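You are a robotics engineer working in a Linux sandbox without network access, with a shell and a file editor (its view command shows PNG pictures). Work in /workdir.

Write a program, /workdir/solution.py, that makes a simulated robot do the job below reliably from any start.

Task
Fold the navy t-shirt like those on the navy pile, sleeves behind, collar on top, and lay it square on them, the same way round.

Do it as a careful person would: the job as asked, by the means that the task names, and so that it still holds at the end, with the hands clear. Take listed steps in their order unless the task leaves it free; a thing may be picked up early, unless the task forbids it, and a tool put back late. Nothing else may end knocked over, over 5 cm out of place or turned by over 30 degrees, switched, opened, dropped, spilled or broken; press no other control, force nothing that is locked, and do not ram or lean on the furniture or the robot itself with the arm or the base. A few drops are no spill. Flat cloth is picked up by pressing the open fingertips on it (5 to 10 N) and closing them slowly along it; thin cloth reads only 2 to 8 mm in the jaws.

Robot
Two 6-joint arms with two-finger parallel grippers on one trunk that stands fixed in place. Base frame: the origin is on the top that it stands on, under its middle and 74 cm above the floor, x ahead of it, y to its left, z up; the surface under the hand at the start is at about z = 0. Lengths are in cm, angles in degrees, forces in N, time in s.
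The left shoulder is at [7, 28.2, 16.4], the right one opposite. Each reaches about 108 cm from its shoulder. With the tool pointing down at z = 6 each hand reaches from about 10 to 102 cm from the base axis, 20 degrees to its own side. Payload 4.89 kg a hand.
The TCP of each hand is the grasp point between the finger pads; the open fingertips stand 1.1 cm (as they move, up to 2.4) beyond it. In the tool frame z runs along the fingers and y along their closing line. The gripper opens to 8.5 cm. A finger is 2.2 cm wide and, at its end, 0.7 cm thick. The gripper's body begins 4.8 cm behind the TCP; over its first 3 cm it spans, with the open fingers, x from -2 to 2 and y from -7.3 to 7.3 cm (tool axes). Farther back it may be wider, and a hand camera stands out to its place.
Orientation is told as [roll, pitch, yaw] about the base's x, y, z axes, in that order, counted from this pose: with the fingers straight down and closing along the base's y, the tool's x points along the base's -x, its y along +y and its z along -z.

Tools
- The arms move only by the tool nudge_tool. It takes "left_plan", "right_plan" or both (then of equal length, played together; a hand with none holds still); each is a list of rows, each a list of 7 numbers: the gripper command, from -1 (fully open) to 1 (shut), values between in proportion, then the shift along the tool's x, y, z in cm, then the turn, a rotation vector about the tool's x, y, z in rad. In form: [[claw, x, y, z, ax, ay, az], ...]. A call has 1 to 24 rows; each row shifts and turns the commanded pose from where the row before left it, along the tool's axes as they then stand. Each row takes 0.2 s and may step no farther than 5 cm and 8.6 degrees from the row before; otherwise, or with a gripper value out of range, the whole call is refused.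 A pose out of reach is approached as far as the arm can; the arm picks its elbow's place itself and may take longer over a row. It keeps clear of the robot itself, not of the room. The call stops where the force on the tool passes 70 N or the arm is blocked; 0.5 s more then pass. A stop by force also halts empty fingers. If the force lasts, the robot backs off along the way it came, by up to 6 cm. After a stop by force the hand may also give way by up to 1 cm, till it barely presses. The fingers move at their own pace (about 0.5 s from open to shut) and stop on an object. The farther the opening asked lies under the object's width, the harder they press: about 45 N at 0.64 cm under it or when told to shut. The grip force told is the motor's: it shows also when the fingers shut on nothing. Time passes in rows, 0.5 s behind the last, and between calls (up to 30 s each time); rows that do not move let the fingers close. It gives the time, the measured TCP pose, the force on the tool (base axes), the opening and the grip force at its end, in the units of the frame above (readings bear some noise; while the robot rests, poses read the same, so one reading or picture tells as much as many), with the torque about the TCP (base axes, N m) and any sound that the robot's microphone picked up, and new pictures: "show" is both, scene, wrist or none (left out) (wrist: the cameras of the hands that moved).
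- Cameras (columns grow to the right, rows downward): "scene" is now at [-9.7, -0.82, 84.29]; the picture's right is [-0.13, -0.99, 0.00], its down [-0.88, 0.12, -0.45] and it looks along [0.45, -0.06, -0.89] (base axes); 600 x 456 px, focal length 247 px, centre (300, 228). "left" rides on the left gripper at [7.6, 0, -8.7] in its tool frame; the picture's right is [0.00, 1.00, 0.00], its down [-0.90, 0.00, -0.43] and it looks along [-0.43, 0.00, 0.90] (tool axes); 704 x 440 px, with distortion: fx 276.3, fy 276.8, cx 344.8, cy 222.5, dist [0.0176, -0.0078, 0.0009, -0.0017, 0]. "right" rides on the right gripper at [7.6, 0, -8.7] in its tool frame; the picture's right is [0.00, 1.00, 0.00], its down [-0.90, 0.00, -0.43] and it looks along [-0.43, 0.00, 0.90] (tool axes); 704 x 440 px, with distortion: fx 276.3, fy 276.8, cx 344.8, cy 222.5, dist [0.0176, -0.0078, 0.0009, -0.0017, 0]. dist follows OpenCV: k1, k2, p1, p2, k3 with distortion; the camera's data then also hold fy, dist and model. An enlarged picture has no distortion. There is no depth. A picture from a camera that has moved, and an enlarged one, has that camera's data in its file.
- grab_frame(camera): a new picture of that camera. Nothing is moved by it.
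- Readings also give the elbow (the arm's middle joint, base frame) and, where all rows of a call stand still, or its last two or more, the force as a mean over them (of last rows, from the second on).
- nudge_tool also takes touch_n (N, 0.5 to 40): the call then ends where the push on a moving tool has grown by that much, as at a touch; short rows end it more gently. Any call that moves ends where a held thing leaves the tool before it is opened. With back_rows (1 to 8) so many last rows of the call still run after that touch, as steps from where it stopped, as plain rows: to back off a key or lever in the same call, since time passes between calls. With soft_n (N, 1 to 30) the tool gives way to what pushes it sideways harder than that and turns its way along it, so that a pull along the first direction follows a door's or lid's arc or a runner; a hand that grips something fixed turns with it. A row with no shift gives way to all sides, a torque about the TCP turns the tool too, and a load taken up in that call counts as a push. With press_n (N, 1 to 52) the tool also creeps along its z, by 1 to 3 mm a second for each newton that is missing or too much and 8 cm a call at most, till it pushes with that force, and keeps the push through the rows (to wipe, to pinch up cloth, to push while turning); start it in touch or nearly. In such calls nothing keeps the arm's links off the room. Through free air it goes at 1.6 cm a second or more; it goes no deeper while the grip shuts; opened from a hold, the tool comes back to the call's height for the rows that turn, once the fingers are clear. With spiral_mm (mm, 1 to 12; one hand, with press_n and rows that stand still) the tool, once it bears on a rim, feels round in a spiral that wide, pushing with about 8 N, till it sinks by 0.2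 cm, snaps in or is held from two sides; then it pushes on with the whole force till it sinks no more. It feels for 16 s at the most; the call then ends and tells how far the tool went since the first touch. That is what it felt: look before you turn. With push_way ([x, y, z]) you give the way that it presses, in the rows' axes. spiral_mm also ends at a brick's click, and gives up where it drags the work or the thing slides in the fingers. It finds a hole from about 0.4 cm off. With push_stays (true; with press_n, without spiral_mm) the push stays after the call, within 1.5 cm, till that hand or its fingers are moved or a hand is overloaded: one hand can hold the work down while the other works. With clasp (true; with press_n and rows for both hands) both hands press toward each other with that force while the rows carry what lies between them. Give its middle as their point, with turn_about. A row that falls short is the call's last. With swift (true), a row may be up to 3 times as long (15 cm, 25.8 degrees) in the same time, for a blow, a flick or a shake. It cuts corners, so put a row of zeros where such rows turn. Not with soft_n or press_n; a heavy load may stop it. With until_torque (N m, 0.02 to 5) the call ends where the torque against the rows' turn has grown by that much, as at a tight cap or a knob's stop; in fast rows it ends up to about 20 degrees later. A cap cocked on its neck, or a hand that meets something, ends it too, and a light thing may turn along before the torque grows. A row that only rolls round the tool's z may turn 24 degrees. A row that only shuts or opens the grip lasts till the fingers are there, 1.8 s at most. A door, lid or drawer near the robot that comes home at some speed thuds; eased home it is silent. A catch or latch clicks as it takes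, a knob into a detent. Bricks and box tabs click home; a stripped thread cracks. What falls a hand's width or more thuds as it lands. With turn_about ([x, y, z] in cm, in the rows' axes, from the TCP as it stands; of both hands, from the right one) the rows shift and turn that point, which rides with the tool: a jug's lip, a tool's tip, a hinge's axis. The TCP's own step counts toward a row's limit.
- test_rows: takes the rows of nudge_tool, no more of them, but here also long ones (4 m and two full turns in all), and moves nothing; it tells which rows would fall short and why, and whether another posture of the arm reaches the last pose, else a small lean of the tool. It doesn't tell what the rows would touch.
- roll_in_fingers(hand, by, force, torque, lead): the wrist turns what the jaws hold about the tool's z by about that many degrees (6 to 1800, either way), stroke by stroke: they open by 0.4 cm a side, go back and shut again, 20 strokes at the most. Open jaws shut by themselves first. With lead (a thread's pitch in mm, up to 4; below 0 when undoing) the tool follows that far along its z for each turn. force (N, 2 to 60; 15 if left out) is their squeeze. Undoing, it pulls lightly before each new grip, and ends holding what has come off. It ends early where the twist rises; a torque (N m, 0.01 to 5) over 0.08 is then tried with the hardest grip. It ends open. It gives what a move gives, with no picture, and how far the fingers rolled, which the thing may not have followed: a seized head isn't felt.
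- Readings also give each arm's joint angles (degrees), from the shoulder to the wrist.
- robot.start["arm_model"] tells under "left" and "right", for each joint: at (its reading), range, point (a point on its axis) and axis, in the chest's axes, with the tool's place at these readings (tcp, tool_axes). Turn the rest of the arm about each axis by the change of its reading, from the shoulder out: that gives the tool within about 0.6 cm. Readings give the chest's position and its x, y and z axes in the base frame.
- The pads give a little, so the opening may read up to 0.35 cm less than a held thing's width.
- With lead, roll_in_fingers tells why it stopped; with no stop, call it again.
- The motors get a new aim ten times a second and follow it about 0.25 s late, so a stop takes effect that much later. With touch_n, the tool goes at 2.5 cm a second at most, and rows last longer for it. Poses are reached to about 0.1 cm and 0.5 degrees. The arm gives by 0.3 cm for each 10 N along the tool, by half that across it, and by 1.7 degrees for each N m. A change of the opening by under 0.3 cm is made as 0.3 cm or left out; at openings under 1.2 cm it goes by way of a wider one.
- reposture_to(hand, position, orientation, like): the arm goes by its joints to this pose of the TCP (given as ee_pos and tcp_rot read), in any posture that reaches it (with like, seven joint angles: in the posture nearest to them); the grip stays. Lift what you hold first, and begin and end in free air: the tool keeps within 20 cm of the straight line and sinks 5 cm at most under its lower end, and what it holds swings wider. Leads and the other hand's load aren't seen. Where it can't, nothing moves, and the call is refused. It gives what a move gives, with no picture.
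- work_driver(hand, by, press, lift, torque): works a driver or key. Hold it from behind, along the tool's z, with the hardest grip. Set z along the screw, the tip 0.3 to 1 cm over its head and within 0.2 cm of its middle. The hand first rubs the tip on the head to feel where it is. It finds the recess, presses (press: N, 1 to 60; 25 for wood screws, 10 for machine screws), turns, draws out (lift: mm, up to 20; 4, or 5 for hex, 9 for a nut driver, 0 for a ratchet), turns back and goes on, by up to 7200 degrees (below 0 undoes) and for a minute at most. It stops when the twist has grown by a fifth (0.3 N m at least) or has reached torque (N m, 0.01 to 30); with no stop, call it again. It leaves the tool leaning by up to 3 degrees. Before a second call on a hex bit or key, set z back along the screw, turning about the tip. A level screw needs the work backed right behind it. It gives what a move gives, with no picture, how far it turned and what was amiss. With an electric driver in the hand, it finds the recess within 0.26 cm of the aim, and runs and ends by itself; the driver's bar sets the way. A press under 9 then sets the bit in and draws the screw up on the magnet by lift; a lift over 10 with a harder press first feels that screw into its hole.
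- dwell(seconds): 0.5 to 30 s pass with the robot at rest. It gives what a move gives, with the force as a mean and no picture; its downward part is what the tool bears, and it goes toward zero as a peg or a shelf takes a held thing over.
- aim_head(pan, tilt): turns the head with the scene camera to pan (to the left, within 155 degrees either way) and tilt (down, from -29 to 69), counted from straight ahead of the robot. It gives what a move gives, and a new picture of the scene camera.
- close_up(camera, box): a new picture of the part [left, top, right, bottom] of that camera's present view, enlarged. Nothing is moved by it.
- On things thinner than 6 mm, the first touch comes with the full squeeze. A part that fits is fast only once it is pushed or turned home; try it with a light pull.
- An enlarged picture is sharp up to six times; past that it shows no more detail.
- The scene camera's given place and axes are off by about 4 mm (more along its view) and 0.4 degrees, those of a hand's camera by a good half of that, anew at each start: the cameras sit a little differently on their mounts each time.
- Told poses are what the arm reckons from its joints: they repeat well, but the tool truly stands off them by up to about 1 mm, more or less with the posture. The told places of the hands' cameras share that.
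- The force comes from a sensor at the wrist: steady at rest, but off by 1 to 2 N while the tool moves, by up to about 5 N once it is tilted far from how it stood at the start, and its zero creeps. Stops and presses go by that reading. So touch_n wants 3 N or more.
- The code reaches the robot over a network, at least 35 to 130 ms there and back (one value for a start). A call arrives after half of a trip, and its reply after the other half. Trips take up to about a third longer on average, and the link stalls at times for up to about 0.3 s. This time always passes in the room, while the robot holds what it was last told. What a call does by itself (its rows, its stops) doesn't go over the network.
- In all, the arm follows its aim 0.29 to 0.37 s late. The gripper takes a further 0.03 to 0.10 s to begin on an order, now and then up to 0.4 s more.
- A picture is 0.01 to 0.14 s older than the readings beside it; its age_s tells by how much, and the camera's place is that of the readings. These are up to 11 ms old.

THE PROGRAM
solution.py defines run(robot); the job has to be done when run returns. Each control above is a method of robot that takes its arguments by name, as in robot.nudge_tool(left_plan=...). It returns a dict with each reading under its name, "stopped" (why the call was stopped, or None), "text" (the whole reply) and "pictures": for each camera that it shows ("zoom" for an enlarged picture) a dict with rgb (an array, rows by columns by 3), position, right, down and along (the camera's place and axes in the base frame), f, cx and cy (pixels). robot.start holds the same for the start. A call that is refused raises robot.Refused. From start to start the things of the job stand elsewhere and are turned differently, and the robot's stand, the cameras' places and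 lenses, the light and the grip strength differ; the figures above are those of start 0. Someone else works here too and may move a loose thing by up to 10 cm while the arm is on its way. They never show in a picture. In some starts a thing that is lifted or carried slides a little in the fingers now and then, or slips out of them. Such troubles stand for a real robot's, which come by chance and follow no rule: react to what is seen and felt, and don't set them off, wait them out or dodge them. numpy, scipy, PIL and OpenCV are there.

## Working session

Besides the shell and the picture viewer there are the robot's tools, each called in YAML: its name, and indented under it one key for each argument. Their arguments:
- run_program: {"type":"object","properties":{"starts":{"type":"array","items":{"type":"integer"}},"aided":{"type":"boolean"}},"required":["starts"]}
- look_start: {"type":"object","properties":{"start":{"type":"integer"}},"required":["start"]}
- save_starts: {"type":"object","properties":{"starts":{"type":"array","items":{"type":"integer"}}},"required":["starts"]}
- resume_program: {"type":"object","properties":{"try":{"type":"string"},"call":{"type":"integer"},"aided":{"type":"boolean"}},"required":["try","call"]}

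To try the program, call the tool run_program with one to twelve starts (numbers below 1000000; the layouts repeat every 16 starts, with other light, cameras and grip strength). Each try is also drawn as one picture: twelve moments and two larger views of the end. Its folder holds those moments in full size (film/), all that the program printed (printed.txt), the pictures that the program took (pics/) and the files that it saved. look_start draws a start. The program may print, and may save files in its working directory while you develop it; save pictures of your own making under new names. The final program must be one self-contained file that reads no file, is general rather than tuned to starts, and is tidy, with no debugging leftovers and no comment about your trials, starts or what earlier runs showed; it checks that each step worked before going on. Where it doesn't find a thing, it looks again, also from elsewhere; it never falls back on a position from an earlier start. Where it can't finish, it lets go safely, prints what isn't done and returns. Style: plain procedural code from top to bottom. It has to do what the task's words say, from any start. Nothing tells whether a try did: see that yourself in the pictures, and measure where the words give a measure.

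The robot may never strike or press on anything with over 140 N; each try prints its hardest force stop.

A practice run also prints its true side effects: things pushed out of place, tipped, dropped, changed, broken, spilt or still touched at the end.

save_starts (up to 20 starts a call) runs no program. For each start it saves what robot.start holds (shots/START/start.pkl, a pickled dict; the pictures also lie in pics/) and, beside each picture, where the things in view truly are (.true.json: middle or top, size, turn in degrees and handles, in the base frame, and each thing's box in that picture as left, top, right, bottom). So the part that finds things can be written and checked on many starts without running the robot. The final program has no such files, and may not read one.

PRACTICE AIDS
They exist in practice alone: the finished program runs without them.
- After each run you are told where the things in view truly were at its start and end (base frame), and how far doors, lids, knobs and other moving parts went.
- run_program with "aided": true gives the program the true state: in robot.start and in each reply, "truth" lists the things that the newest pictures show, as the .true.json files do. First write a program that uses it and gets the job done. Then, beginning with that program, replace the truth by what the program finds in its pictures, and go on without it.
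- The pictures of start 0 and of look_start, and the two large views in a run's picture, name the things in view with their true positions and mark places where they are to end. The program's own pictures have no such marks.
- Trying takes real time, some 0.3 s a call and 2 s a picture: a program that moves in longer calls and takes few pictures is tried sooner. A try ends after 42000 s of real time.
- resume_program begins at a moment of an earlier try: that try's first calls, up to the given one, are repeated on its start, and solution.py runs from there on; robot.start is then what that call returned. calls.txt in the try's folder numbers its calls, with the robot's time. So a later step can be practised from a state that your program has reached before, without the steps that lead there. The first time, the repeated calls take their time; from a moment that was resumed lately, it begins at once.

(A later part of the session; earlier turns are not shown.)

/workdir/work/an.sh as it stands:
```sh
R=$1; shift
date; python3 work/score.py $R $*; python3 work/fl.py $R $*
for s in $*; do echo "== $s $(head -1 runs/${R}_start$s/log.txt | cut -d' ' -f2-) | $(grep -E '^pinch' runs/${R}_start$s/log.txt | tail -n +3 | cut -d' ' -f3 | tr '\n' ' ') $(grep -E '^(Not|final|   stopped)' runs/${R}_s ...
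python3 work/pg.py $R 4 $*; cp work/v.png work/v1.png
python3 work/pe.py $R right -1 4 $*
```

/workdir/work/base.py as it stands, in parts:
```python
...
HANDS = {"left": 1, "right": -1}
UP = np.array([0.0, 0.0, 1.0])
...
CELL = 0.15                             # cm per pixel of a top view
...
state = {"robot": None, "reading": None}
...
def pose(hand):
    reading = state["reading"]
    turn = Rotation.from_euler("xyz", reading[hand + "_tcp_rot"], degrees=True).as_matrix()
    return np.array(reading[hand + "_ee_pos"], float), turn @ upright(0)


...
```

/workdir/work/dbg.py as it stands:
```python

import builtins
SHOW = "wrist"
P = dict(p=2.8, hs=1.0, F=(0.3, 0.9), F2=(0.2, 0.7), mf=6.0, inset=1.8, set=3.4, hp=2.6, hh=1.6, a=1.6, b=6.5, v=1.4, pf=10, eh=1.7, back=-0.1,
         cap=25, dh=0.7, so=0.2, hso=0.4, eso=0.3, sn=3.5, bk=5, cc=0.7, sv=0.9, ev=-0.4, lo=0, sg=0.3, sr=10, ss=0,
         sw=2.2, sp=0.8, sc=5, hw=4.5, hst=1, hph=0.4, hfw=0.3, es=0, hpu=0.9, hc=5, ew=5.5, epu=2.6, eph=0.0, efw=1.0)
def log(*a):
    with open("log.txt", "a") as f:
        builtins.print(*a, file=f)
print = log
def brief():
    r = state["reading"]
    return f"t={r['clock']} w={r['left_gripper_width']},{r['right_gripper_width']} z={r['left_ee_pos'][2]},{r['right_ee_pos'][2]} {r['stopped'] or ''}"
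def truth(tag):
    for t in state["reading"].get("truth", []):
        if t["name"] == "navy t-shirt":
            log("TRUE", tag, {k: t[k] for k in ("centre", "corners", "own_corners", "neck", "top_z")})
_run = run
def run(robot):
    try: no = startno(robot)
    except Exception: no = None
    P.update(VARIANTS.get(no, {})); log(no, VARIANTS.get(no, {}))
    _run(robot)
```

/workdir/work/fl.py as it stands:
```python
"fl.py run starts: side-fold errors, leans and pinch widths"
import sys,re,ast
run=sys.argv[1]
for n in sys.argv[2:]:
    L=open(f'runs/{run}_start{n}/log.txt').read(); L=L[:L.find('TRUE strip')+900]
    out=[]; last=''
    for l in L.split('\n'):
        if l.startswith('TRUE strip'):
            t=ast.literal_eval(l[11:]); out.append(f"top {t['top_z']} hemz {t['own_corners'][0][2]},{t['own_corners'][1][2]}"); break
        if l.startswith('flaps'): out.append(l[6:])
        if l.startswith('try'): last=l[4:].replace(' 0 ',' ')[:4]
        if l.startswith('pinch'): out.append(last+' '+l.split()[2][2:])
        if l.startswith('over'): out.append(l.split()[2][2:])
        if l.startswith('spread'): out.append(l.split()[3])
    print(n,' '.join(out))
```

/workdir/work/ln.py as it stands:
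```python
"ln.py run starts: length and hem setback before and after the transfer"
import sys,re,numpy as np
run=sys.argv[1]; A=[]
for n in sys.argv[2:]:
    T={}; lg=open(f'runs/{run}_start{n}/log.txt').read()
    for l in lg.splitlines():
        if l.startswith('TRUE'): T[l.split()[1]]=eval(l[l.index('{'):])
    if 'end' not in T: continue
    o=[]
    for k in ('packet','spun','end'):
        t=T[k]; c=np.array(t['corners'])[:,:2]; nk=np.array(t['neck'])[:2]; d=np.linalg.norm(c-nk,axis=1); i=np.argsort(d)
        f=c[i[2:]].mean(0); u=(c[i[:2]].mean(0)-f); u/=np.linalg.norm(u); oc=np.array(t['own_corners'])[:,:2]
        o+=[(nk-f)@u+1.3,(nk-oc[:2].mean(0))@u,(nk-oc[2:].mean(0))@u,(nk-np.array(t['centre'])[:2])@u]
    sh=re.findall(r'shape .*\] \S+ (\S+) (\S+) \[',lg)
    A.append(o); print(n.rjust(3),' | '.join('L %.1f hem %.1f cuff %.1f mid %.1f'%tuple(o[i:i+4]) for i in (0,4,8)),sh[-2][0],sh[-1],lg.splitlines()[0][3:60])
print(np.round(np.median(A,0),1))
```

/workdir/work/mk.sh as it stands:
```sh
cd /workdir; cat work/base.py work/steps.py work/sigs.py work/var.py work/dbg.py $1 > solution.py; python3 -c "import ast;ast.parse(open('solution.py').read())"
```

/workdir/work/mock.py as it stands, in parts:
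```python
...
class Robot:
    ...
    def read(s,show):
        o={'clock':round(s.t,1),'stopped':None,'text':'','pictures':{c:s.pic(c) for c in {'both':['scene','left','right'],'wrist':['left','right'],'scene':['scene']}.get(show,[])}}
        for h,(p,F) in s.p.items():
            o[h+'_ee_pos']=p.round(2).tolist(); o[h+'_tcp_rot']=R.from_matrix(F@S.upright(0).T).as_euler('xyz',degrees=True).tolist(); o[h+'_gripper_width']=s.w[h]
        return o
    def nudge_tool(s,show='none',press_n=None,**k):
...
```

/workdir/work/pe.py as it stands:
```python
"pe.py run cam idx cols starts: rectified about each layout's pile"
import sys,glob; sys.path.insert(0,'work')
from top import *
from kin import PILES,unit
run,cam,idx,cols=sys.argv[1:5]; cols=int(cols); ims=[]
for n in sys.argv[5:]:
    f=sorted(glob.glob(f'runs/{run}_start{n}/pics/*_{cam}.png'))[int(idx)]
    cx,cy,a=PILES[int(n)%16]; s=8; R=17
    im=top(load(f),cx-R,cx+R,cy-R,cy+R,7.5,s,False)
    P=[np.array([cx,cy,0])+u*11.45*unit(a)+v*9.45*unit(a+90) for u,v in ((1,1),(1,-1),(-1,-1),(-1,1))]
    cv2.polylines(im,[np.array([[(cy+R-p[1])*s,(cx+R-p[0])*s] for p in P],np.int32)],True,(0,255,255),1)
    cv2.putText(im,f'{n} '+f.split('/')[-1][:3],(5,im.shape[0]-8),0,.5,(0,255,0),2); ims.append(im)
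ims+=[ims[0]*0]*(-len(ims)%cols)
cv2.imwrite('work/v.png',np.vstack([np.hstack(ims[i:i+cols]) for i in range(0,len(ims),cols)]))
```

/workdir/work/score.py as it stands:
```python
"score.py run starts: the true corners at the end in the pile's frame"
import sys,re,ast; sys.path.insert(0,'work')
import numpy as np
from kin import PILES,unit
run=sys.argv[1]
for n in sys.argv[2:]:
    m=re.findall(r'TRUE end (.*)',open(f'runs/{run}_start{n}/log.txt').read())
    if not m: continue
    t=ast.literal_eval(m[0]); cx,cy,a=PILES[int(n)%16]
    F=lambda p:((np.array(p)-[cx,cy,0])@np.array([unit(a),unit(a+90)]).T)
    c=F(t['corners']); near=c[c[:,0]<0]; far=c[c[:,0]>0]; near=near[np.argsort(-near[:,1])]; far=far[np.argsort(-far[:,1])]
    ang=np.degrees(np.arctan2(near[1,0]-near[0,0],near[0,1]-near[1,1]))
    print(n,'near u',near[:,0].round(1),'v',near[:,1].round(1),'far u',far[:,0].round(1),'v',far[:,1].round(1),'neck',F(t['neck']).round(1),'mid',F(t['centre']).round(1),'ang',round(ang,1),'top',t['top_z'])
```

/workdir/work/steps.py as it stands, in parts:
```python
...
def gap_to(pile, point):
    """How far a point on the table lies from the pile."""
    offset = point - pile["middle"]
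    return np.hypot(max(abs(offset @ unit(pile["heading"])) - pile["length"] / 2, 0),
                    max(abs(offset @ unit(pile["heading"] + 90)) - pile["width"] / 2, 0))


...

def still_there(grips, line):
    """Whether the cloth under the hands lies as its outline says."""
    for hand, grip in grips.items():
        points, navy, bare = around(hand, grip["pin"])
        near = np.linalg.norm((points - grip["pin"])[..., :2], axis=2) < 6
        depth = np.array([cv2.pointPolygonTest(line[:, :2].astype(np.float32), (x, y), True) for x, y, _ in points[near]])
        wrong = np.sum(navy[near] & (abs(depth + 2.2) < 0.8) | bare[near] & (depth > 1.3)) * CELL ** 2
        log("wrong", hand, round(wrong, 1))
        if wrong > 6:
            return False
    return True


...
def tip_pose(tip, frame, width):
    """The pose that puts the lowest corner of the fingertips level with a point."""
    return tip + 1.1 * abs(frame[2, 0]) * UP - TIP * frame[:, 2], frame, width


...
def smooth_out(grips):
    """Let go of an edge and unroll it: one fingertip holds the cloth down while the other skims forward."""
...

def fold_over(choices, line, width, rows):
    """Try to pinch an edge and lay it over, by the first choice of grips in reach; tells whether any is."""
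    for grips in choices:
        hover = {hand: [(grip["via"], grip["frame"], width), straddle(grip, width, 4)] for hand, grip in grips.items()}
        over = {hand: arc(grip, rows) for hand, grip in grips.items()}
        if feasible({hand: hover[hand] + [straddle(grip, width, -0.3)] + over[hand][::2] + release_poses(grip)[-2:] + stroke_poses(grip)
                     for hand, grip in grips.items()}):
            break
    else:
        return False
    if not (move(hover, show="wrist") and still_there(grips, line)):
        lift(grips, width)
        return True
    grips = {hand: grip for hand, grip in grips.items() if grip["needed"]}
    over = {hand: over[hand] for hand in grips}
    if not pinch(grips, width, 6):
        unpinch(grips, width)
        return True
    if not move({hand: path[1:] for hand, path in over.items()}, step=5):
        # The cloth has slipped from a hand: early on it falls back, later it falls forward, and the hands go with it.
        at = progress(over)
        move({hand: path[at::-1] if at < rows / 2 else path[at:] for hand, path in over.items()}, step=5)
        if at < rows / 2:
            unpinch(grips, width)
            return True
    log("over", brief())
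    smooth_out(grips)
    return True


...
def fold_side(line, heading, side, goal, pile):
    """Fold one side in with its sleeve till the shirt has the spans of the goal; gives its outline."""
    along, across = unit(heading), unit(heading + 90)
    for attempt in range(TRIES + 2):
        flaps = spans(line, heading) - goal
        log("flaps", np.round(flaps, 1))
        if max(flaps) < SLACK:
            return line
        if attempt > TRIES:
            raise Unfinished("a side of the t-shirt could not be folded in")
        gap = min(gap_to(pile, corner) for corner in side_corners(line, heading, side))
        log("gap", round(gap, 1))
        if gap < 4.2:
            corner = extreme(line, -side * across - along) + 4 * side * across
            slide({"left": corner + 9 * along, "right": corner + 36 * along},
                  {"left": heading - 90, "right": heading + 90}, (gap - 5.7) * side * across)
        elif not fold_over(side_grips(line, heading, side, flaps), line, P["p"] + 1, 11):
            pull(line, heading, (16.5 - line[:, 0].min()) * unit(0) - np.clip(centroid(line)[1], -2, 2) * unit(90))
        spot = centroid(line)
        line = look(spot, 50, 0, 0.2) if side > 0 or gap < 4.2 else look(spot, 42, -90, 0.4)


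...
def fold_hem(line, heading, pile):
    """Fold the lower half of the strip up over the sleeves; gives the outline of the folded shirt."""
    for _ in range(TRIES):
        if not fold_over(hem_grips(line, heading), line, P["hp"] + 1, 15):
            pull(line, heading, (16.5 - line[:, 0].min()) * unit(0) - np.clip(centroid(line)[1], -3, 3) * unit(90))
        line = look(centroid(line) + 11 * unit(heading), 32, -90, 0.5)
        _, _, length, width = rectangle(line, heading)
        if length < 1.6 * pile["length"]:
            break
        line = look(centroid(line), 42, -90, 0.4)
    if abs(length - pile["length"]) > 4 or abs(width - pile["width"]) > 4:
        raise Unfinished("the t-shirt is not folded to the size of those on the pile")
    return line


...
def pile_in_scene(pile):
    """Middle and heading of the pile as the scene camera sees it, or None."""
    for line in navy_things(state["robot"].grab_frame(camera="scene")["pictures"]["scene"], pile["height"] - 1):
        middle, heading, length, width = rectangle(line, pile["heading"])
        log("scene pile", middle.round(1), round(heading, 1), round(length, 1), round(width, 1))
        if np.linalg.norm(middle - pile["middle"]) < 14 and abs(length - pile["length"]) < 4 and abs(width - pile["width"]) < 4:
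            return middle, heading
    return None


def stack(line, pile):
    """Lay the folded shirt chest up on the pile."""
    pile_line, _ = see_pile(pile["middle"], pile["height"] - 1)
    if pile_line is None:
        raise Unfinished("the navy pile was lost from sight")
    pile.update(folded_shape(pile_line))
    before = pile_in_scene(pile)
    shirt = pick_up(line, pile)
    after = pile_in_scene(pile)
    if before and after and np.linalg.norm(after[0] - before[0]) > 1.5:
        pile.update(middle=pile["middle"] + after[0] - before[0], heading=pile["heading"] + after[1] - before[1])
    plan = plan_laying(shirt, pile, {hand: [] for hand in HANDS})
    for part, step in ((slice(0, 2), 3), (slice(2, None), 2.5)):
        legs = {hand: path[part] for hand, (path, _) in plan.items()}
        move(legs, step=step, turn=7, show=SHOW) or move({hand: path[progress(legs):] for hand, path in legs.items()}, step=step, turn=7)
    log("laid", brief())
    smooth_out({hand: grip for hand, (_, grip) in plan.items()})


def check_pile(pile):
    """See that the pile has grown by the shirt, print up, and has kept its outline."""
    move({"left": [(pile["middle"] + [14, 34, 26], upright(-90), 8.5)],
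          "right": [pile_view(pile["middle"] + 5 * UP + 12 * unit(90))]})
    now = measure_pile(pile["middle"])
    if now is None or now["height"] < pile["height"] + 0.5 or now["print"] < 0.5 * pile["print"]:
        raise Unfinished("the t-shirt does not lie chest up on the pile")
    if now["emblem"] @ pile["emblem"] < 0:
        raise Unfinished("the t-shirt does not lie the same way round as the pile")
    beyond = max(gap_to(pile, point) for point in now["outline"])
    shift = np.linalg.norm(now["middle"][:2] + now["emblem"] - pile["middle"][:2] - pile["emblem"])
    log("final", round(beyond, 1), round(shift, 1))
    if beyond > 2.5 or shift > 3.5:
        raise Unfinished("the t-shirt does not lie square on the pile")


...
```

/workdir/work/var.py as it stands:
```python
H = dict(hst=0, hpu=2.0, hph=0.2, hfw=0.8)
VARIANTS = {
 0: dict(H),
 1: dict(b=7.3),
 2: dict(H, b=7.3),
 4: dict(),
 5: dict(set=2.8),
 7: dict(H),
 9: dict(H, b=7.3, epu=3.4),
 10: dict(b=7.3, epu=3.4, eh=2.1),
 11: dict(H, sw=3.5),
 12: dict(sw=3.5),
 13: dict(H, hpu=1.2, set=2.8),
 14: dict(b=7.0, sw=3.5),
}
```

```bash
cd /workdir && cp work/steps.py work/steps_022.py && python3 - <<'E'
s=open('work/steps.py').read()
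def rep(a,b,n=1):
    global s
    assert s.count(a)>=1,a
    s=s.replace(a,b)
rep('def still_there(grips, line):','def still_there(grips, line, pile):')
rep('''        wrong = np.sum(navy[near] & (abs(depth + 2.2) < 0.8) | bare[near] & (depth > 1.3)) * CELL ** 2
''','''        outside = navy[near] & (abs(depth + 2.2) < 0.8) & (gap_to(pile, grip["pin"]) > 14)
        wrong = np.sum(outside | bare[near] & (depth > 1.3)) * CELL ** 2
''')
rep('still_there(grips, line)','still_there(grips, line, pile)')
rep('def fold_over(choices, line, width, rows)','def fold_over(choices, line, pile, width, rows)')
rep('flaps), line, P["p"]','flaps), line, pile, P["p"]')
rep('heading), line, P["hp"]','heading), line, pile, P["hp"]')
rep('''    """Middle and heading of the pile as the scene camera sees it, or None."""''','''    """Middle, heading, length and width of the pile as the scene camera sees it, or None."""''')
rep('''            return middle, heading
''','''            return middle, heading, length, width
''')
rep('if before and after and np.linalg.norm(after[0] - before[0]) > 1.5:','if before and after and np.linalg.norm(after[0] - before[0]) > 1.5 + np.abs(np.subtract(after[2:], before[2:])).sum():')
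rep('0.5 * pile["print"]','0.3 * pile["print"]')
rep('''    smooth_out({hand: grip for hand, (_, grip) in plan.items()})
''','''    grips = {hand: grip for hand, (_, grip) in plan.items()}
    state["reading"] = state["robot"].nudge_tool(**{hand + "_plan": [[1] + [0] * 6] * 3 for hand in HANDS}, press_n=5)
    log("touch", brief(), state["reading"]["left_wrist_force"], state["reading"]["right_wrist_force"])
    for hand, grip in grips.items():
        grip["end"] += (pose(hand)[0] - tip_pose(grip["end"], grip["frame"], 0)[0] + P["ec"] * UP) * UP
    smooth_out(grips)
''')
open('work/steps.py','w').write(s)
d=open('work/dbg.py').read()
d=d.replace("set=3.4","set=4.2").replace("b=6.5","b=7.4").replace("ss=0","ss=1").replace("eh=1.7","eh=2.3, ec=0.8").replace("epu=2.6","epu=3.6")
open('work/dbg.py','w').write(d)
open('work/var.py','w').write('''L = dict(set=4.9, b=8.0, a=1.8, epu=4.4)
VARIANTS = {
 0: dict(),
 2: dict(es=1),
 3: dict(L),
 5: dict(),
 6: dict(L, es=1),
 7: dict(ec=0.4),
 8: dict(L, ec=0.4),
 9: dict(ec=1.2),
 11: dict(L, a=2.4),
 12: dict(es=1),
 13: dict(L, ec=1.2),
 14: dict(),
}
''')
E
sed -i 's/out.append(l.split()\[2\]\[2:\])/out.append(l.split()[2][2:] if len(l.split())>2 else "")/' work/fl.py; sh work/mk.sh && python3 work/mock.py 500 | tail -7; grep -n "^P" -A3 work/dbg.py
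```

```text
4:P = dict(p=2.8, hs=1.0, F=(0.3, 0.9), F2=(0.2, 0.7), mf=6.0, inset=1.8, set=4.2, hp=2.6, hh=1.6, a=1.6, b=7.4, v=1.4, pf=10, eh=2.3, ec=0.8, back=-0.1,
5-         cap=25, dh=0.7, so=0.2, hso=0.4, eso=0.3, sn=3.5, bk=5, cc=0.7, sv=0.9, ev=-0.4, lo=0, sg=0.3, sr=10, ss=1,
6-         sw=2.2, sp=0.8, sc=5, hw=4.5, hst=1, hph=0.4, hfw=0.3, es=0, hpu=0.9, hc=5, ew=5.5, epu=3.6, eph=0.0, efw=1.0)
7-def log(*a):Traceback (most recent call last):
  File "/workdir/work/mock.py", line 52, in <module>
    r=Robot(); S.run(r); print(r.t,r.n,r.k); print(open('log.txt').read()[-int(sys.argv[1]):])
               ~~~~~^^^
  File "/workdir/solution.py", line 826, in run
    _run(robot)
    ~~~~^^^^^^^
  File "/workdir/solution.py", line 781, in run
    job()
    ~~~^^
  File "/workdir/solution.py", line 771, in job
    stack(line, pile)
    ~~~~~^^^^^^^^^^^^
  File "/workdir/solution.py", line 739, in stack
    log("touch", brief(), state["reading"]["left_wrist_force"], state["reading"]["right_wrist_force"])
                          ~~~~~~~~~~~~~~~~^^^^^^^^^^^^^^^^^^^^
KeyError: 'left_wrist_force'
```

run_program:
  starts: [0,2,3,5,6,7,8,9,11,12,13,14]
  aided: true

```text
start 0: the program ran to its end; ended at 122 s after 58 calls; force stops 0; side effects: none; picture: runs/023_start0/film.png
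truly, at the start (base frame, cm): navy t-shirt middle [38.1, 2.0, 0.2], its own corners (two of the hem, then the upper outer ends) [[15.0, -14.7, 0.2], [15.0, 18.6, 0.2], [49.6, 27.2, 0.3], [49.6, -23.2, 0.3]], the middle of its top edge [58.4, 2.0, 0.2], 100% lying open; mailing bags pack middle [62.5, 45.0, 1.8], turned -90.0 degrees; folded red t-shirt middle [36.5, 40.8, 3.1], turned -89.0 degrees; folded navy t-shirt middle [32.2, -34.9, 5.2], turned -105.0 degrees; folded red t-shirt middle [36.9, 40.1, 1.0], turned -91.0 degrees; tissue paper pack middle [62.5, -41.0, 1.8], turned -90.0 degrees; folded navy t-shirt middle [32.0, -35.4, 3.1], turned -103.0 degrees; folded navy t-shirt middle [32.4, -35.9, 1.0], turned -106.0 degrees
truly, at the end (base frame, cm): navy t-shirt middle [30.9, -34.8, 7.5], its own corners (two of the hem, then the upper outer ends) [[41.8, -32.5, 7.2], [38.6, -39.2, 7.8], [30.4, -31.7, 7.8], [33.1, -38.1, 6.8]], the middle of its top edge [41.7, -36.9, 7.1], 27% lying open; folded navy t-shirt middle [32.2, -34.9, 5.2], turned -105.0 degrees; folded navy t-shirt middle [32.0, -35.4, 3.1], turned -103.0 degrees; folded navy t-shirt middle [32.4, -35.9, 1.0], turned -106.0 degrees; tissue paper pack middle [62.5, -41.0, 1.8], turned -90.0 degrees

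start 2: the program ran to its end; ended at 126 s after 60 calls; force stops 0; side effects: none; picture: runs/023_start2/film.png
truly, at the start (base frame, cm): navy t-shirt middle [38.1, 2.0, 0.2], its own corners (two of the hem, then the upper outer ends) [[15.0, -14.7, 0.2], [15.0, 18.6, 0.2], [49.6, 27.2, 0.3], [49.6, -23.2, 0.3]], the middle of its top edge [58.4, 2.0, 0.2], 100% lying open; mailing bags pack middle [62.5, 45.0, 1.8], turned -90.0 degrees; folded red t-shirt middle [36.5, 40.8, 3.1], turned -89.0 degrees; folded red t-shirt middle [36.9, 40.1, 1.0], turned -91.0 degrees; tissue paper pack middle [62.5, -41.0, 1.8], turned -90.0 degrees; folded navy t-shirt middle [34.6, -39.6, 5.2], turned -102.0 degrees; folded navy t-shirt middle [34.4, -40.2, 3.1], turned -101.0 degrees; folded navy t-shirt middle [34.8, -40.7, 1.0], turned -103.0 degrees
truly, at the end (base frame, cm): navy t-shirt middle [33.3, -39.2, 7.5], its own corners (two of the hem, then the upper outer ends) [[42.3, -35.3, 7.2], [41.3, -43.2, 7.3], [32.7, -36.1, 7.4], [36.5, -43.1, 7.0]], the middle of its top edge [44.1, -41.8, 6.4], 28% lying open; folded navy t-shirt middle [34.6, -39.6, 5.2], turned -102.0 degrees; folded navy t-shirt middle [34.4, -40.2, 3.1], turned -101.0 degrees; folded navy t-shirt middle [34.8, -40.7, 1.0], turned -103.0 degrees; tissue paper pack middle [62.5, -41.0, 1.8], turned -90.0 degrees; lens cleaner bottle middle [61.8, -77.0, 21.4], turned -70.0 degrees; microfibre lens cloth middle [28.1, -81.2, 16.1], its own corners [[18.3, -72.8, 16.2], [19.6, -90.5, 16.1], [37.3, -89.3, 16.2], [36.0, -71.7, 16.1]], 100% lying open

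start 3: the program crashed; ended at 92 s after 50 calls; force stops 0; side effects: club tee is still touched; picture: runs/023_start3/film.png
truly, at the start (base frame, cm): navy t-shirt middle [38.1, 12.0, 0.2], its own corners (two of the hem, then the upper outer ends) [[15.0, -4.7, 0.2], [15.0, 28.6, 0.2], [49.6, 37.2, 0.3], [49.6, -13.2, 0.3]], the middle of its top edge [58.4, 12.0, 0.2], 100% lying open; mailing bags pack middle [62.5, 55.0, 1.8], turned -90.0 degrees; folded red t-shirt middle [36.5, 50.8, 3.1], turned -89.0 degrees; tissue paper pack middle [62.5, -31.0, 1.8], turned -90.0 degrees; folded red t-shirt middle [36.9, 50.1, 1.0], turned -91.0 degrees; folded navy t-shirt middle [26.6, -24.3, 5.2], turned -78.0 degrees; folded navy t-shirt middle [26.6, -23.9, 3.1], turned -77.0 degrees; folded navy t-shirt middle [27.3, -24.2, 1.0], turned -80.0 degrees
truly, at the end (base frame, cm): navy t-shirt middle [48.2, 11.7, 1.0], its own corners (two of the hem, then the upper outer ends) [[40.2, 16.0, 1.0], [40.2, 8.2, 1.5], [45.1, 15.0, 1.5], [44.0, 7.0, 0.8]], the middle of its top edge [35.6, 12.1, 0.2], 30% lying open; folded red t-shirt middle [36.9, 50.1, 1.0], turned -91.0 degrees; folded red t-shirt middle [36.5, 50.8, 3.1], turned -89.0 degrees; folded navy t-shirt middle [26.6, -24.3, 5.2], turned -78.0 degrees; folded navy t-shirt middle [26.6, -23.9, 3.1], turned -77.0 degrees; folded navy t-shirt middle [27.3, -24.2, 1.0], turned -80.0 degrees; mailing bags pack middle [62.5, 55.0, 1.8], turned -90.0 degrees; tissue paper pack middle [62.5, -31.0, 1.8], turned -90.0 degrees
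Traceback (most recent call last):
  File "solution.py", line 826, in run
    _run(robot)
    ~~~~^^^^^^^
  File "solution.py", line 781, in run
    job()
    ~~~^^
  File "solution.py", line 771, in job
    stack(line, pile)
    ~~~~~^^^^^^^^^^^^
  File "solution.py", line 728, in stack
    shirt = pick_up(line, pile)
  File "solution.py", line 696, in pick_up
    if not pinch(grips, opening, P["pf"]) or not all(holds(hand, 0.58) for hand in HANDS):
           ~~~~~^^^^^^^^^^^^^^^^^^^^^^^^^
  File "solution.py", line 397, in pinch
    state["reading"] = state["robot"].nudge_tool(**plans, press_n=force)
                       ~~~~~~~~~~~~~~~~~~~~~~~~~^^^^^^^^^^^^^^^^^^^^^^^^
Refused: row 7 steps farther than a row can; nothing moved

start 5: the program ran to its end; ended at 116 s after 62 calls; force stops 0; side effects: none; picture: runs/023_start5/film.png
truly, at the start (base frame, cm): navy t-shirt middle [38.1, -8.0, 0.2], its own corners (two of the hem, then the upper outer ends) [[15.0, -24.7, 0.2], [15.0, 8.6, 0.2], [49.6, 17.2, 0.3], [49.6, -33.2, 0.3]], the middle of its top edge [58.4, -8.0, 0.2], 100% lying open; mailing bags pack middle [62.5, 35.0, 1.8], turned -90.0 degrees; tissue paper pack middle [62.5, -51.0, 1.8], turned -90.0 degrees; folded navy t-shirt middle [29.7, -48.2, 5.2], turned -105.0 degrees; folded navy t-shirt middle [29.4, -48.6, 3.1], turned -103.0 degrees; folded navy t-shirt middle [29.9, -49.1, 1.0], turned -106.0 degrees; folded red t-shirt middle [36.5, 30.8, 3.1], turned -89.0 degrees; folded red t-shirt middle [36.9, 30.1, 1.0], turned -91.0 degrees
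truly, at the end (base frame, cm): navy t-shirt middle [28.6, -48.5, 7.6], its own corners (two of the hem, then the upper outer ends) [[38.7, -47.0, 7.3], [36.5, -54.3, 8.6], [29.6, -45.1, 8.3], [30.2, -53.5, 7.3]], the middle of its top edge [39.1, -50.6, 7.2], 25% lying open; folded navy t-shirt middle [29.7, -48.2, 5.2], turned -105.0 degrees; folded navy t-shirt middle [29.4, -48.6, 3.1], turned -103.0 degrees; folded navy t-shirt middle [29.9, -49.1, 1.0], turned -106.0 degrees; tissue paper pack middle [62.5, -51.0, 1.8], turned -90.0 degrees; microfibre lens cloth middle [28.1, -91.2, 16.1], its own corners [[18.3, -82.8, 16.2], [19.6, -100.5, 16.1], [37.3, -99.3, 16.2], [36.0, -81.7, 16.1]], 100% lying open

start 6: the program crashed; ended at 90 s after 50 calls; force stops 0; side effects: club tee is still touched; picture: runs/023_start6/film.png
truly, at the start (base frame, cm): navy t-shirt middle [38.1, 12.0, 0.2], its own corners (two of the hem, then the upper outer ends) [[15.0, -4.7, 0.2], [15.0, 28.6, 0.2], [49.6, 37.2, 0.3], [49.6, -13.2, 0.3]], the middle of its top edge [58.4, 12.0, 0.2], 100% lying open; mailing bags pack middle [62.5, 55.0, 1.8], turned -90.0 degrees; folded red t-shirt middle [36.5, 50.8, 3.1], turned -89.0 degrees; folded red t-shirt middle [36.9, 50.1, 1.0], turned -91.0 degrees; folded navy t-shirt middle [35.1, -27.0, 5.2], turned -95.0 degrees; tissue paper pack middle [62.5, -31.0, 1.8], turned -90.0 degrees; folded navy t-shirt middle [34.9, -27.3, 3.1], turned -94.0 degrees
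truly, at the end (base frame, cm): navy t-shirt middle [48.9, 11.9, 1.0], its own corners (two of the hem, then the upper outer ends) [[40.1, 16.2, 1.0], [40.3, 7.5, 0.9], [45.4, 15.7, 1.0], [44.6, 7.7, 0.9]], the middle of its top edge [36.6, 12.3, 0.2], 30% lying open; folded red t-shirt middle [36.9, 50.1, 1.0], turned -91.0 degrees; folded red t-shirt middle [36.5, 50.8, 3.1], turned -89.0 degrees; folded navy t-shirt middle [34.9, -27.3, 3.1], turned -94.0 degrees; folded navy t-shirt middle [35.1, -27.0, 5.2], turned -95.0 degrees; folded navy t-shirt middle [35.4, -28.1, 1.0], turned -97.0 degrees; mailing bags pack middle [62.5, 55.0, 1.8], turned -90.0 degrees; tissue paper pack middle [62.5, -31.0, 1.8], turned -90.0 degrees
Traceback (most recent call last):
  File "solution.py", line 826, in run
    _run(robot)
    ~~~~^^^^^^^
  File "solution.py", line 781, in run
    job()
    ~~~^^
  File "solution.py", line 771, in job
    stack(line, pile)
    ~~~~~^^^^^^^^^^^^
  File "solution.py", line 728, in stack
    shirt = pick_up(line, pile)
  File "solution.py", line 696, in pick_up
    if not pinch(grips, opening, P["pf"]) or not all(holds(hand, 0.58) for hand in HANDS):
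           ~~~~~^^^^^^^^^^^^^^^^^^^^^^^^^
  File "solution.py", line 397, in pinch
    state["reading"] = state["robot"].nudge_tool(**plans, press_n=force)
                       ~~~~~~~~~~~~~~~~~~~~~~~~~^^^^^^^^^^^^^^^^^^^^^^^^
Refused: row 7 steps farther than a row can; nothing moved

start 7: the program ran to its end; ended at 116 s after 60 calls; force stops 0; side effects: none; picture: runs/023_start7/film.png
truly, at the start (base frame, cm): navy t-shirt middle [38.1, 2.0, 0.2], its own corners (two of the hem, then the upper outer ends) [[15.0, -14.7, 0.2], [15.0, 18.6, 0.2], [49.6, 27.2, 0.3], [49.6, -23.2, 0.3]], the middle of its top edge [58.4, 2.0, 0.2], 100% lying open; tissue paper pack middle [62.5, -41.0, 1.8], turned -90.0 degrees; folded navy t-shirt middle [37.2, -39.5, 5.2], turned -102.0 degrees; folded navy t-shirt middle [37.0, -40.1, 3.1], turned -101.0 degrees; folded navy t-shirt middle [37.4, -40.6, 1.0], turned -104.0 degrees; folded red t-shirt middle [36.5, 40.8, 3.1], turned -89.0 degrees; folded red t-shirt middle [36.9, 40.1, 1.0], turned -91.0 degrees; mailing bags pack middle [62.5, 45.0, 1.8], turned -90.0 degrees
truly, at the end (base frame, cm): navy t-shirt middle [35.3, -39.1, 7.5], its own corners (two of the hem, then the upper outer ends) [[44.8, -35.6, 7.1], [43.3, -44.0, 7.3], [34.2, -36.4, 7.1], [38.8, -42.3, 6.7]], the middle of its top edge [42.2, -41.0, 8.5], 27% lying open; folded navy t-shirt middle [37.2, -39.5, 5.2], turned -102.0 degrees; folded navy t-shirt middle [37.0, -40.1, 3.1], turned -101.0 degrees; folded navy t-shirt middle [37.4, -40.6, 1.0], turned -104.0 degrees; tissue paper pack middle [62.5, -41.0, 1.8], turned -90.0 degrees; lens cleaner pump middle [61.8, -77.0, 28.0], slid to -0.0 (shut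 0.0, open 0.6); lens cleaner bottle middle [61.8, -77.0, 21.4], turned -70.0 degrees
truly, parts that move: lens cleaner pump slides from 0 (shut) to 6 (open) mm: -0 at the start, -0 to -0 on the way, -0 at the end

start 8: the program crashed; ended at 87 s after 50 calls; force stops 0; side effects: club tee is still touched; picture: runs/023_start8/film.png
truly, at the start (base frame, cm): navy t-shirt middle [38.1, 12.0, 0.2], its own corners (two of the hem, then the upper outer ends) [[15.0, -4.7, 0.2], [15.0, 28.6, 0.2], [49.6, 37.2, 0.3], [49.6, -13.2, 0.3]], the middle of its top edge [58.4, 12.0, 0.2], 100% lying open; mailing bags pack middle [62.5, 55.0, 1.8], turned -90.0 degrees; folded red t-shirt middle [36.5, 50.8, 3.1], turned -89.0 degrees; tissue paper pack middle [62.5, -31.0, 1.8], turned -90.0 degrees; folded red t-shirt middle [36.9, 50.1, 1.0], turned -91.0 degrees; folded navy t-shirt middle [23.5, -22.7, 5.2], turned -104.0 degrees; folded navy t-shirt middle [23.3, -23.3, 3.1], turned -103.0 degrees
truly, at the end (base frame, cm): navy t-shirt middle [48.7, 10.9, 1.0], its own corners (two of the hem, then the upper outer ends) [[40.4, 15.5, 1.0], [40.9, 7.3, 1.0], [44.8, 15.4, 0.9], [44.2, 7.4, 0.9]], the middle of its top edge [36.3, 11.0, 0.2], 31% lying open; folded navy t-shirt middle [23.5, -22.7, 5.2], turned -104.0 degrees; folded navy t-shirt middle [23.3, -23.3, 3.1], turned -103.0 degrees; folded red t-shirt middle [36.9, 50.1, 1.0], turned -91.0 degrees; folded red t-shirt middle [36.5, 50.8, 3.1], turned -89.0 degrees; tissue paper pack middle [62.5, -31.0, 1.8], turned -90.0 degrees; mailing bags pack middle [62.5, 55.0, 1.8], turned -90.0 degrees
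Traceback (most recent call last):
  File "solution.py", line 826, in run
    _run(robot)
    ~~~~^^^^^^^
  File "solution.py", line 781, in run
    job()
    ~~~^^
  File "solution.py", line 771, in job
    stack(line, pile)
    ~~~~~^^^^^^^^^^^^
  File "solution.py", line 728, in stack
    shirt = pick_up(line, pile)
  File "solution.py", line 696, in pick_up
    if not pinch(grips, opening, P["pf"]) or not all(holds(hand, 0.58) for hand in HANDS):
           ~~~~~^^^^^^^^^^^^^^^^^^^^^^^^^
  File "solution.py", line 397, in pinch
    state["reading"] = state["robot"].nudge_tool(**plans, press_n=force)
                       ~~~~~~~~~~~~~~~~~~~~~~~~~^^^^^^^^^^^^^^^^^^^^^^^^
Refused: row 7 steps farther than a row can; nothing moved

start 9: the program ran to its end; ended at 125 s after 72 calls; force stops 0; side effects: none; picture: runs/023_start9/film.png
truly, at the start (base frame, cm): navy t-shirt middle [38.1, 12.0, 0.2], its own corners (two of the hem, then the upper outer ends) [[15.0, -4.7, 0.2], [15.0, 28.6, 0.2], [49.6, 37.2, 0.3], [49.6, -13.2, 0.3]], the middle of its top edge [58.4, 12.0, 0.2], 100% lying open; folded red t-shirt middle [36.5, 50.8, 3.1], turned -89.0 degrees; mailing bags pack middle [62.5, 55.0, 1.8], turned -90.0 degrees; folded red t-shirt middle [36.9, 50.1, 1.0], turned -91.0 degrees; tissue paper pack middle [62.5, -31.0, 1.8], turned -90.0 degrees; folded navy t-shirt middle [27.7, -25.3, 5.2], turned -100.0 degrees; folded navy t-shirt middle [27.5, -25.9, 3.1], turned -99.0 degrees
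truly, at the end (base frame, cm): navy t-shirt middle [26.9, -25.8, 7.7], its own corners (two of the hem, then the upper outer ends) [[36.7, -25.2, 7.9], [35.6, -30.7, 7.7], [27.7, -22.5, 7.9], [28.7, -31.6, 7.2]], the middle of its top edge [33.3, -26.1, 9.2], 24% lying open; folded navy t-shirt middle [27.7, -25.3, 5.2], turned -100.0 degrees; folded navy t-shirt middle [27.5, -25.9, 3.1], turned -99.0 degrees; folded navy t-shirt middle [28.0, -26.5, 1.0], turned -102.0 degrees; tissue paper pack middle [62.5, -31.0, 1.8], turned -90.0 degrees

start 11: the program ran to its end; ended at 127 s after 62 calls; force stops 0; side effects: none; picture: runs/023_start11/film.png
truly, at the start (base frame, cm): navy t-shirt middle [38.1, -3.0, 0.2], its own corners (two of the hem, then the upper outer ends) [[15.0, -19.7, 0.2], [15.0, 13.6, 0.2], [49.6, 22.2, 0.3], [49.6, -28.2, 0.3]], the middle of its top edge [58.4, -3.0, 0.2], 100% lying open; folded navy t-shirt middle [38.3, -39.4, 5.2], turned -96.0 degrees; mailing bags pack middle [62.5, 40.0, 1.8], turned -90.0 degrees; folded navy t-shirt middle [38.1, -39.9, 3.1], turned -95.0 degrees; folded navy t-shirt middle [38.6, -40.7, 1.0], turned -98.0 degrees; tissue paper pack middle [62.5, -46.0, 1.8], turned -90.0 degrees; folded red t-shirt middle [36.5, 35.8, 3.1], turned -89.0 degrees; folded red t-shirt middle [36.9, 35.1, 1.0], turned -91.0 degrees
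truly, at the end (base frame, cm): navy t-shirt middle [36.8, -39.2, 7.7], its own corners (two of the hem, then the upper outer ends) [[45.6, -36.8, 7.3], [44.0, -42.7, 7.3], [35.2, -35.9, 8.3], [40.7, -43.1, 7.2]], the middle of its top edge [47.6, -40.9, 6.5], 27% lying open; folded navy t-shirt middle [38.3, -39.4, 5.2], turned -96.0 degrees; folded navy t-shirt middle [38.1, -39.9, 3.1], turned -95.0 degrees; folded navy t-shirt middle [38.6, -40.7, 1.0], turned -98.0 degrees; tissue paper pack middle [62.5, -46.0, 1.8], turned -90.0 degrees

start 12: the program ran to its end; ended at 133 s after 65 calls; force stops 0; side effects: none; picture: runs/023_start12/film.png
truly, at the start (base frame, cm): navy t-shirt middle [33.1, 7.0, 0.2], its own corners (two of the hem, then the upper outer ends) [[10.0, -9.7, 0.2], [10.0, 23.6, 0.2], [44.6, 32.2, 0.3], [44.6, -18.2, 0.3]], the middle of its top edge [53.4, 7.0, 0.2], 100% lying open; folded red t-shirt middle [31.5, 45.8, 3.1], turned -89.0 degrees; mailing bags pack middle [57.5, 50.0, 1.8], turned -90.0 degrees; folded red t-shirt middle [31.9, 45.1, 1.0], turned -91.0 degrees; tissue paper pack middle [57.5, -36.0, 1.8], turned -90.0 degrees; folded navy t-shirt middle [31.4, -33.4, 5.2], turned -91.0 degrees; folded navy t-shirt middle [31.4, -33.4, 3.1], turned -90.0 degrees; folded navy t-shirt middle [31.8, -34.1, 1.0], turned -92.0 degrees
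truly, at the end (base frame, cm): navy t-shirt middle [30.6, -33.5, 7.5], its own corners (two of the hem, then the upper outer ends) [[40.8, -29.8, 7.2], [38.7, -37.0, 7.0], [31.6, -29.2, 8.1], [33.5, -38.4, 7.2]], the middle of its top edge [41.3, -33.5, 6.9], 26% lying open; folded navy t-shirt middle [31.4, -33.4, 5.2], turned -91.0 degrees; folded navy t-shirt middle [31.4, -33.4, 3.1], turned -90.0 degrees; folded navy t-shirt middle [31.8, -34.1, 1.0], turned -92.0 degrees; tissue paper pack middle [57.5, -36.0, 1.8], turned -90.0 degrees; lens cleaner pump middle [56.8, -72.0, 28.0], slid to -0.0 (shut 0.0, open 0.6); lens cleaner bottle middle [56.8, -72.0, 21.4], turned -70.0 degrees
truly, parts that move: lens cleaner pump slides from 0 (shut) to 6 (open) mm: -0 at the start, -0 to -0 on the way, -0 at the end

start 13: the program crashed; ended at 91 s after 47 calls; force stops 0; side effects: club tee is still touched; picture: runs/023_start13/film.png
truly, at the start (base frame, cm): navy t-shirt middle [38.1, 2.0, 0.2], its own corners (two of the hem, then the upper outer ends) [[15.0, -14.7, 0.2], [15.0, 18.6, 0.2], [49.6, 27.2, 0.3], [49.6, -23.2, 0.3]], the middle of its top edge [58.4, 2.0, 0.2], 100% lying open; tissue paper pack middle [62.5, -41.0, 1.8], turned -90.0 degrees; mailing bags pack middle [62.5, 45.0, 1.8], turned -90.0 degrees; folded navy t-shirt middle [32.7, -40.5, 5.2], turned -113.0 degrees; folded red t-shirt middle [36.5, 40.8, 3.1], turned -89.0 degrees; folded red t-shirt middle [36.9, 40.1, 1.0], turned -91.0 degrees; folded navy t-shirt middle [32.4, -40.3, 3.1], turned -112.0 degrees; folded navy t-shirt middle [32.7, -40.8, 1.0], turned -115.0 degrees
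truly, at the end (base frame, cm): navy t-shirt middle [48.5, 1.2, 1.0], its own corners (two of the hem, then the upper outer ends) [[39.8, 6.0, 0.9], [39.4, -3.2, 1.0], [45.8, 5.4, 1.2], [44.1, -2.5, 0.9]], the middle of its top edge [36.3, 1.1, 0.2], 30% lying open; folded red t-shirt middle [36.9, 40.1, 1.0], turned -91.0 degrees; folded red t-shirt middle [36.5, 40.8, 3.1], turned -89.0 degrees; folded navy t-shirt middle [32.4, -40.3, 3.1], turned -112.0 degrees; folded navy t-shirt middle [32.7, -40.5, 5.2], turned -113.0 degrees; folded navy t-shirt middle [32.7, -40.8, 1.0], turned -115.0 degrees; tissue paper pack middle [62.5, -41.0, 1.8], turned -90.0 degrees; mailing bags pack middle [62.5, 45.0, 1.8], turned -90.0 degrees
Traceback (most recent call last):
  File "solution.py", line 826, in run
    _run(robot)
    ~~~~^^^^^^^
  File "solution.py", line 781, in run
    job()
    ~~~^^
  File "solution.py", line 771, in job
    stack(line, pile)
    ~~~~~^^^^^^^^^^^^
  File "solution.py", line 728, in stack
    shirt = pick_up(line, pile)
  File "solution.py", line 696, in pick_up
    if not pinch(grips, opening, P["pf"]) or not all(holds(hand, 0.58) for hand in HANDS):
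           ~~~~~^^^^^^^^^^^^^^^^^^^^^^^^^
  File "solution.py", line 397, in pinch
    state["reading"] = state["robot"].nudge_tool(**plans, press_n=force)
                       ~~~~~~~~~~~~~~~~~~~~~~~~~^^^^^^^^^^^^^^^^^^^^^^^^
Refused: row 7 steps farther than a row can; nothing moved

start 14: the program ran to its end; ended at 120 s after 62 calls; force stops 0; side effects: none; picture: runs/023_start14/film.png
truly, at the start (base frame, cm): navy t-shirt middle [38.1, 12.0, 0.2], its own corners (two of the hem, then the upper outer ends) [[15.0, -4.7, 0.2], [15.0, 28.6, 0.2], [49.6, 37.2, 0.3], [49.6, -13.2, 0.3]], the middle of its top edge [58.4, 12.0, 0.2], 100% lying open; folded red t-shirt middle [36.5, 50.8, 3.1], turned -89.0 degrees; mailing bags pack middle [62.5, 55.0, 1.8], turned -90.0 degrees; folded red t-shirt middle [36.9, 50.1, 1.0], turned -91.0 degrees; tissue paper pack middle [62.5, -31.0, 1.8], turned -90.0 degrees; folded navy t-shirt middle [24.2, -20.6, 5.2], turned -109.0 degrees; folded navy t-shirt middle [23.9, -20.7, 3.1], turned -108.0 degrees
truly, at the end (base frame, cm): navy t-shirt middle [23.1, -20.2, 7.7], its own corners (two of the hem, then the upper outer ends) [[33.4, -19.0, 7.5], [30.4, -26.0, 7.7], [25.8, -16.3, 8.6], [25.2, -25.0, 7.1]], the middle of its top edge [33.0, -23.6, 6.8], 25% lying open; folded navy t-shirt middle [24.2, -20.6, 5.2], turned -109.0 degrees; folded navy t-shirt middle [23.9, -20.7, 3.1], turned -108.0 degrees; folded navy t-shirt middle [24.3, -21.2, 1.0], turned -110.0 degrees; folded red t-shirt middle [36.5, 50.8, 3.1], turned -89.0 degrees; tissue paper pack middle [62.5, -31.0, 1.8], turned -90.0 degrees; folded red t-shirt middle [36.9, 50.1, 1.0], turned -91.0 degrees
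```

```bash
cd /workdir && sh work/an.sh 023 0 2 5 7 9 11 12 14; python3 work/ln.py 023 0 2 5 7 9 11 12 14; for s in 0 2 5 7 9 11 12 14; do grep -hE "^(laid|touch)" runs/023_start$s/log.txt | cut -c1-110 | tr '\n' ' '; echo; done; python3 work/pg.py 023 4 0 2 3 5 6 7 8 9 11 12 13 14; cp work/v.png work/v1.png; python3 work/pe.py 023 right -1 4 0 2 5 7 9 11 12 14
```

```text
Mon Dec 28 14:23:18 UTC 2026
0 near u [-11.5  -9.8] v [  8.5 -10.5] far u [7.9 9.6] v [10.5 -7.9] neck [9.7 0.5] mid [-1.3 -0.2] ang 5.0 top 9.9
2 near u [-11.4 -10.5] v [ 9.3 -9.6] far u [8.8 9.9] v [ 9.5 -7.5] neck [ 9.7 -0.2] mid [-1.4  0.1] ang 2.6 top 9.8
5 near u [-10.5  -9.8] v [  7.8 -10.1] far u [8.2 9.8] v [ 9.5 -9. ] neck [9.7 0.1] mid [-1.  -0.6] ang 2.1 top 10.4
7 near u [-11.9 -10.7] v [  9.6 -10.2] far u [8.2 9.1] v [ 9.6 -7. ] neck [ 5.2 -0.4] mid [-1.9 -0. ] ang 3.3 top 11.5
9 near u [-10.3  -9.1] v [ 8.2 -9.5] far u [9.3 9.1] v [ 7.9 -9.4] neck [5.7 0.2] mid [-0.7 -0.6] ang 3.9 top 11.8
11 near u [-11.4  -9.5] v [ 9.  -9.8] far u [9.1 8. ] v [ 8.9 -8.5] neck [ 9.4 -0.5] mid [-1.5  0. ] ang 5.7 top 10.7
12 near u [-9.7 -9.8] v [ 9.7 -9.2] far u [10.   8.3] v [  9.3 -10. ] neck [9.9 0.1] mid [-0.8 -0.1] ang -0.5 top 10.3
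14 near u [-10.5  -8.9] v [ 8.9 -8.3] far u [8.4 8.2] v [10.  -9.3] neck [9.3 0. ] mid [-1.2  0. ] ang 5.3 top 10.3
0 [ 6.8 15.4] 0 le 0.39,0.23 0.39,0.23 z=2.49,2.58 [-0.3 -1.4] [ 6.9 15.1] 0 ri 0.23,0.32 0.23,0.32 z=2.88,2.65 [-0.8 -0.5] top 2.4 hemz 1.6,1.7
2 [ 6.9 15.5] 0 le 0.36,0.29 0.36,0.29 z=2.62,2.5 [-1.4 -1.3] [ 5.9 15.3] 0 ri 0.24,0.36 0.24,0.36 z=2.72,2.51 [-0.1 -0.5] top 2.3 hemz 1.8,1.6
5 [ 6.9 15.3] 0 le 0.31,0.28 0.31,0.28 z=2.61,2.55 [-0.5 -0.9] [ 6.8 15.5] 12 r 0.31,0.31 0.36,0.31 z=2.88,2.58 [-0.5 -1.2] top 2.3 hemz 1.6,1.4
7 [ 7.  15.8] 0 le 0.38,0.28 0.38,0.28 z=2.52,2.55 [-0.7 -1.9] [ 6.7 14.9] 0 ri 0.24,0.35 0.24,0.35 z=2.81,2.54 [0.1 0.2] top 2.4 hemz 1.6,1.4
9 [ 6.7 15.5] [ 6.9 15. ] 22 l 0.36,0.24 0.36,0.24 z=2.66,2.47 [-0.2 -0.4] [ 6.9 16.1] 0 ri 0.32,0.36 0.32,0.36 z=2.81,2.56 [-0.6 -0.9] top 2.1 hemz 1.2,1.6
11 [ 6.8 15.5] 0 le 0.24,0.28 0.24,0.28 z=2.65,2.57 [-0.  -1.6] [ 7.2 14.9] [ 7.9 15.4] 0 ri 0.32,0.44 0.32,0.4 z=2.88,2.61 [-0.9 -0.7] top 2.3 hemz 1.4,1.4
12 [ 6.9 15.4] 12 l 0.24,0.29 0.24,0.29 z=2.74,2.59 [-1.2 -0.6] [ 6.1 15.9] 0 ri 0.29,0.35 0.29,0.35 z=2.78,2.81 [-0.1 -1.4] top 2.4 hemz 1.3,1.1
14 [ 6.8 15.2] 30 l 0.37,0.31 0.31,0.31 z=2.69,2.55 [-0.9 -1.3] [ 6.3 15.1] 0 ri 0.31,0.37 0.31,0.37 z=2.94,2.58 [-0.5 -1. ] top 2.1 hemz 1.4,1.6
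== 0 {} | w=0.37,0.32 w=0.85,0.76  final 1.3 0.6 
== 2 {'es': 1} | w=0.32,0.32 w=0.76,0.79  final 0.7 0.2 
== 5 {} | w=0.31,0.36 w=0.87,0.87  final 0.8 0.5 
== 7 {'ec': 0.4} | w=0.32,0.32 w=0.77,0.8  final 1.2 1.0 
== 9 {'ec': 1.2} | w=0.36,0.32 w=0.8,0.84  final 0.5 0.3 
== 11 {'set': 4.9, 'b': 8.0, 'a': 2.4, 'epu': 4.4} | w=0.36,0.4 w=0.96,0.8  final 0.8 0.7 
== 12 {'es': 1} | w=0.32,0.29 w=0.8,0.83  final 0.5 0.2 
== 14 {} | w=0.31,0.31 w=0.84,0.84  final 0.6 0.1 
  0 L 23.3 hem 2.8 cuff 8.5 mid 12.1 | L 23.2 hem 2.8 cuff 8.4 mid 12.0 | L 21.7 hem 1.6 cuff 10.1 mid 11.0 24.1 ('21.4', '19.3') }
  2 L 24.1 hem 4.1 cuff 8.9 mid 12.7 | L 23.9 hem 3.9 cuff 8.7 mid 12.4 | L 22.0 hem 2.7 cuff 9.7 mid 11.1 24.4 ('21.6', '19.6') 'es': 1}
  5 L 22.8 hem 2.9 cuff 8.7 mid 12.1 | L 22.7 hem 2.9 cuff 8.7 mid 12.0 | L 21.2 hem 1.5 cuff 9.3 mid 10.7 23.3 ('20.5', '18.1') }
  7 L 23.8 hem 4.2 cuff 8.5 mid 12.6 | L 23.7 hem 4.2 cuff 8.4 mid 12.5 | L 17.7 hem -1.7 cuff 5.9 mid 7.1 25.0 ('21.6', '20.1') 'ec': 0.4}
  9 L 23.1 hem 2.6 cuff 8.6 mid 11.9 | L 23.1 hem 2.6 cuff 8.6 mid 11.9 | L 16.6 hem -3.1 cuff 4.8 mid 6.4 23.5 ('19.5', '17.9') 'ec': 1.2}
 11 L 23.6 hem 4.4 cuff 8.7 mid 12.5 | L 23.6 hem 4.4 cuff 8.7 mid 12.4 | L 21.2 hem 2.9 cuff 9.7 mid 10.9 24.3 ('20.7', '19.2') {'set': 4.9, 'b': 8.0, 'a': 2.4, 'epu': 4.4}
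 12 L 23.1 hem 3.5 cuff 8.6 mid 12.3 | L 23.1 hem 3.5 cuff 8.5 mid 12.2 | L 21.0 hem 1.6 cuff 8.7 mid 10.7 24.2 ('20.8', '18.9') {'es': 1}
 14 L 23.6 hem 2.9 cuff 8.4 mid 12.2 | L 23.4 hem 2.9 cuff 8.3 mid 12.1 | L 20.3 hem 1.4 cuff 8.1 mid 10.5 23.7 ('20.2', '18.8') {}
[23.4  3.2  8.6 12.2 23.3  3.2  8.6 12.1 21.1  1.5  9.  10.7]
laid t=111.0 w=0.81,0.76 z=10.34,10.38  touch t=112.4 w=0.81,0.76 z=10.31,10.38  [-1.9, 0.4, 4.3] [-2.6, 2.3, 4.8] 
laid t=110.4 w=0.6,0.79 z=10.48,10.39  touch t=111.8 w=0.65,0.79 z=10.31,10.28  [-1.4, -0.8, 2.8] [-1.3, 0.6, 3.9] 
laid t=105.6 w=0.81,0.84 z=10.67,10.66  touch t=106.9 w=0.81,0.84 z=10.44,10.54  [-0.5, -1.6, 2.5] [0.0, 2.4, 2.9] 
laid t=104.8 w=0.73,0.73 z=10.84,10.71  touch t=106.3 w=0.73,0.73 z=10.29,10.54  [0.2, 0.2, 3.1] [-0.6, 0.6, 2.2] 
laid t=113.4 w=0.76,0.8 z=10.24,10.08  touch t=114.7 w=0.76,0.8 z=10.24,10.05  [-2.8, -0.2, 4.8] [-2.4, 1.1, 4.2] 
laid t=115.9 w=0.92,0.8 z=9.98,9.94  touch t=117.2 w=0.92,0.8 z=10.02,9.99  [-2.9, -1.0, 5.0] [-3.3, 2.3, 5.8] 
laid t=116.4 w=0.8,0.83 z=10.21,10.08  touch t=117.8 w=0.8,0.83 z=10.24,10.14  [-3.0, 0.4, 4.7] [-3.2, 1.6, 5.6] 
laid t=109.2 w=0.78,0.81 z=10.88,10.91  touch t=110.6 w=0.78,0.81 z=10.68,10.69  [-0.5, -0.4, 2.2] [-0.3, 0.9, 2.4] 
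```

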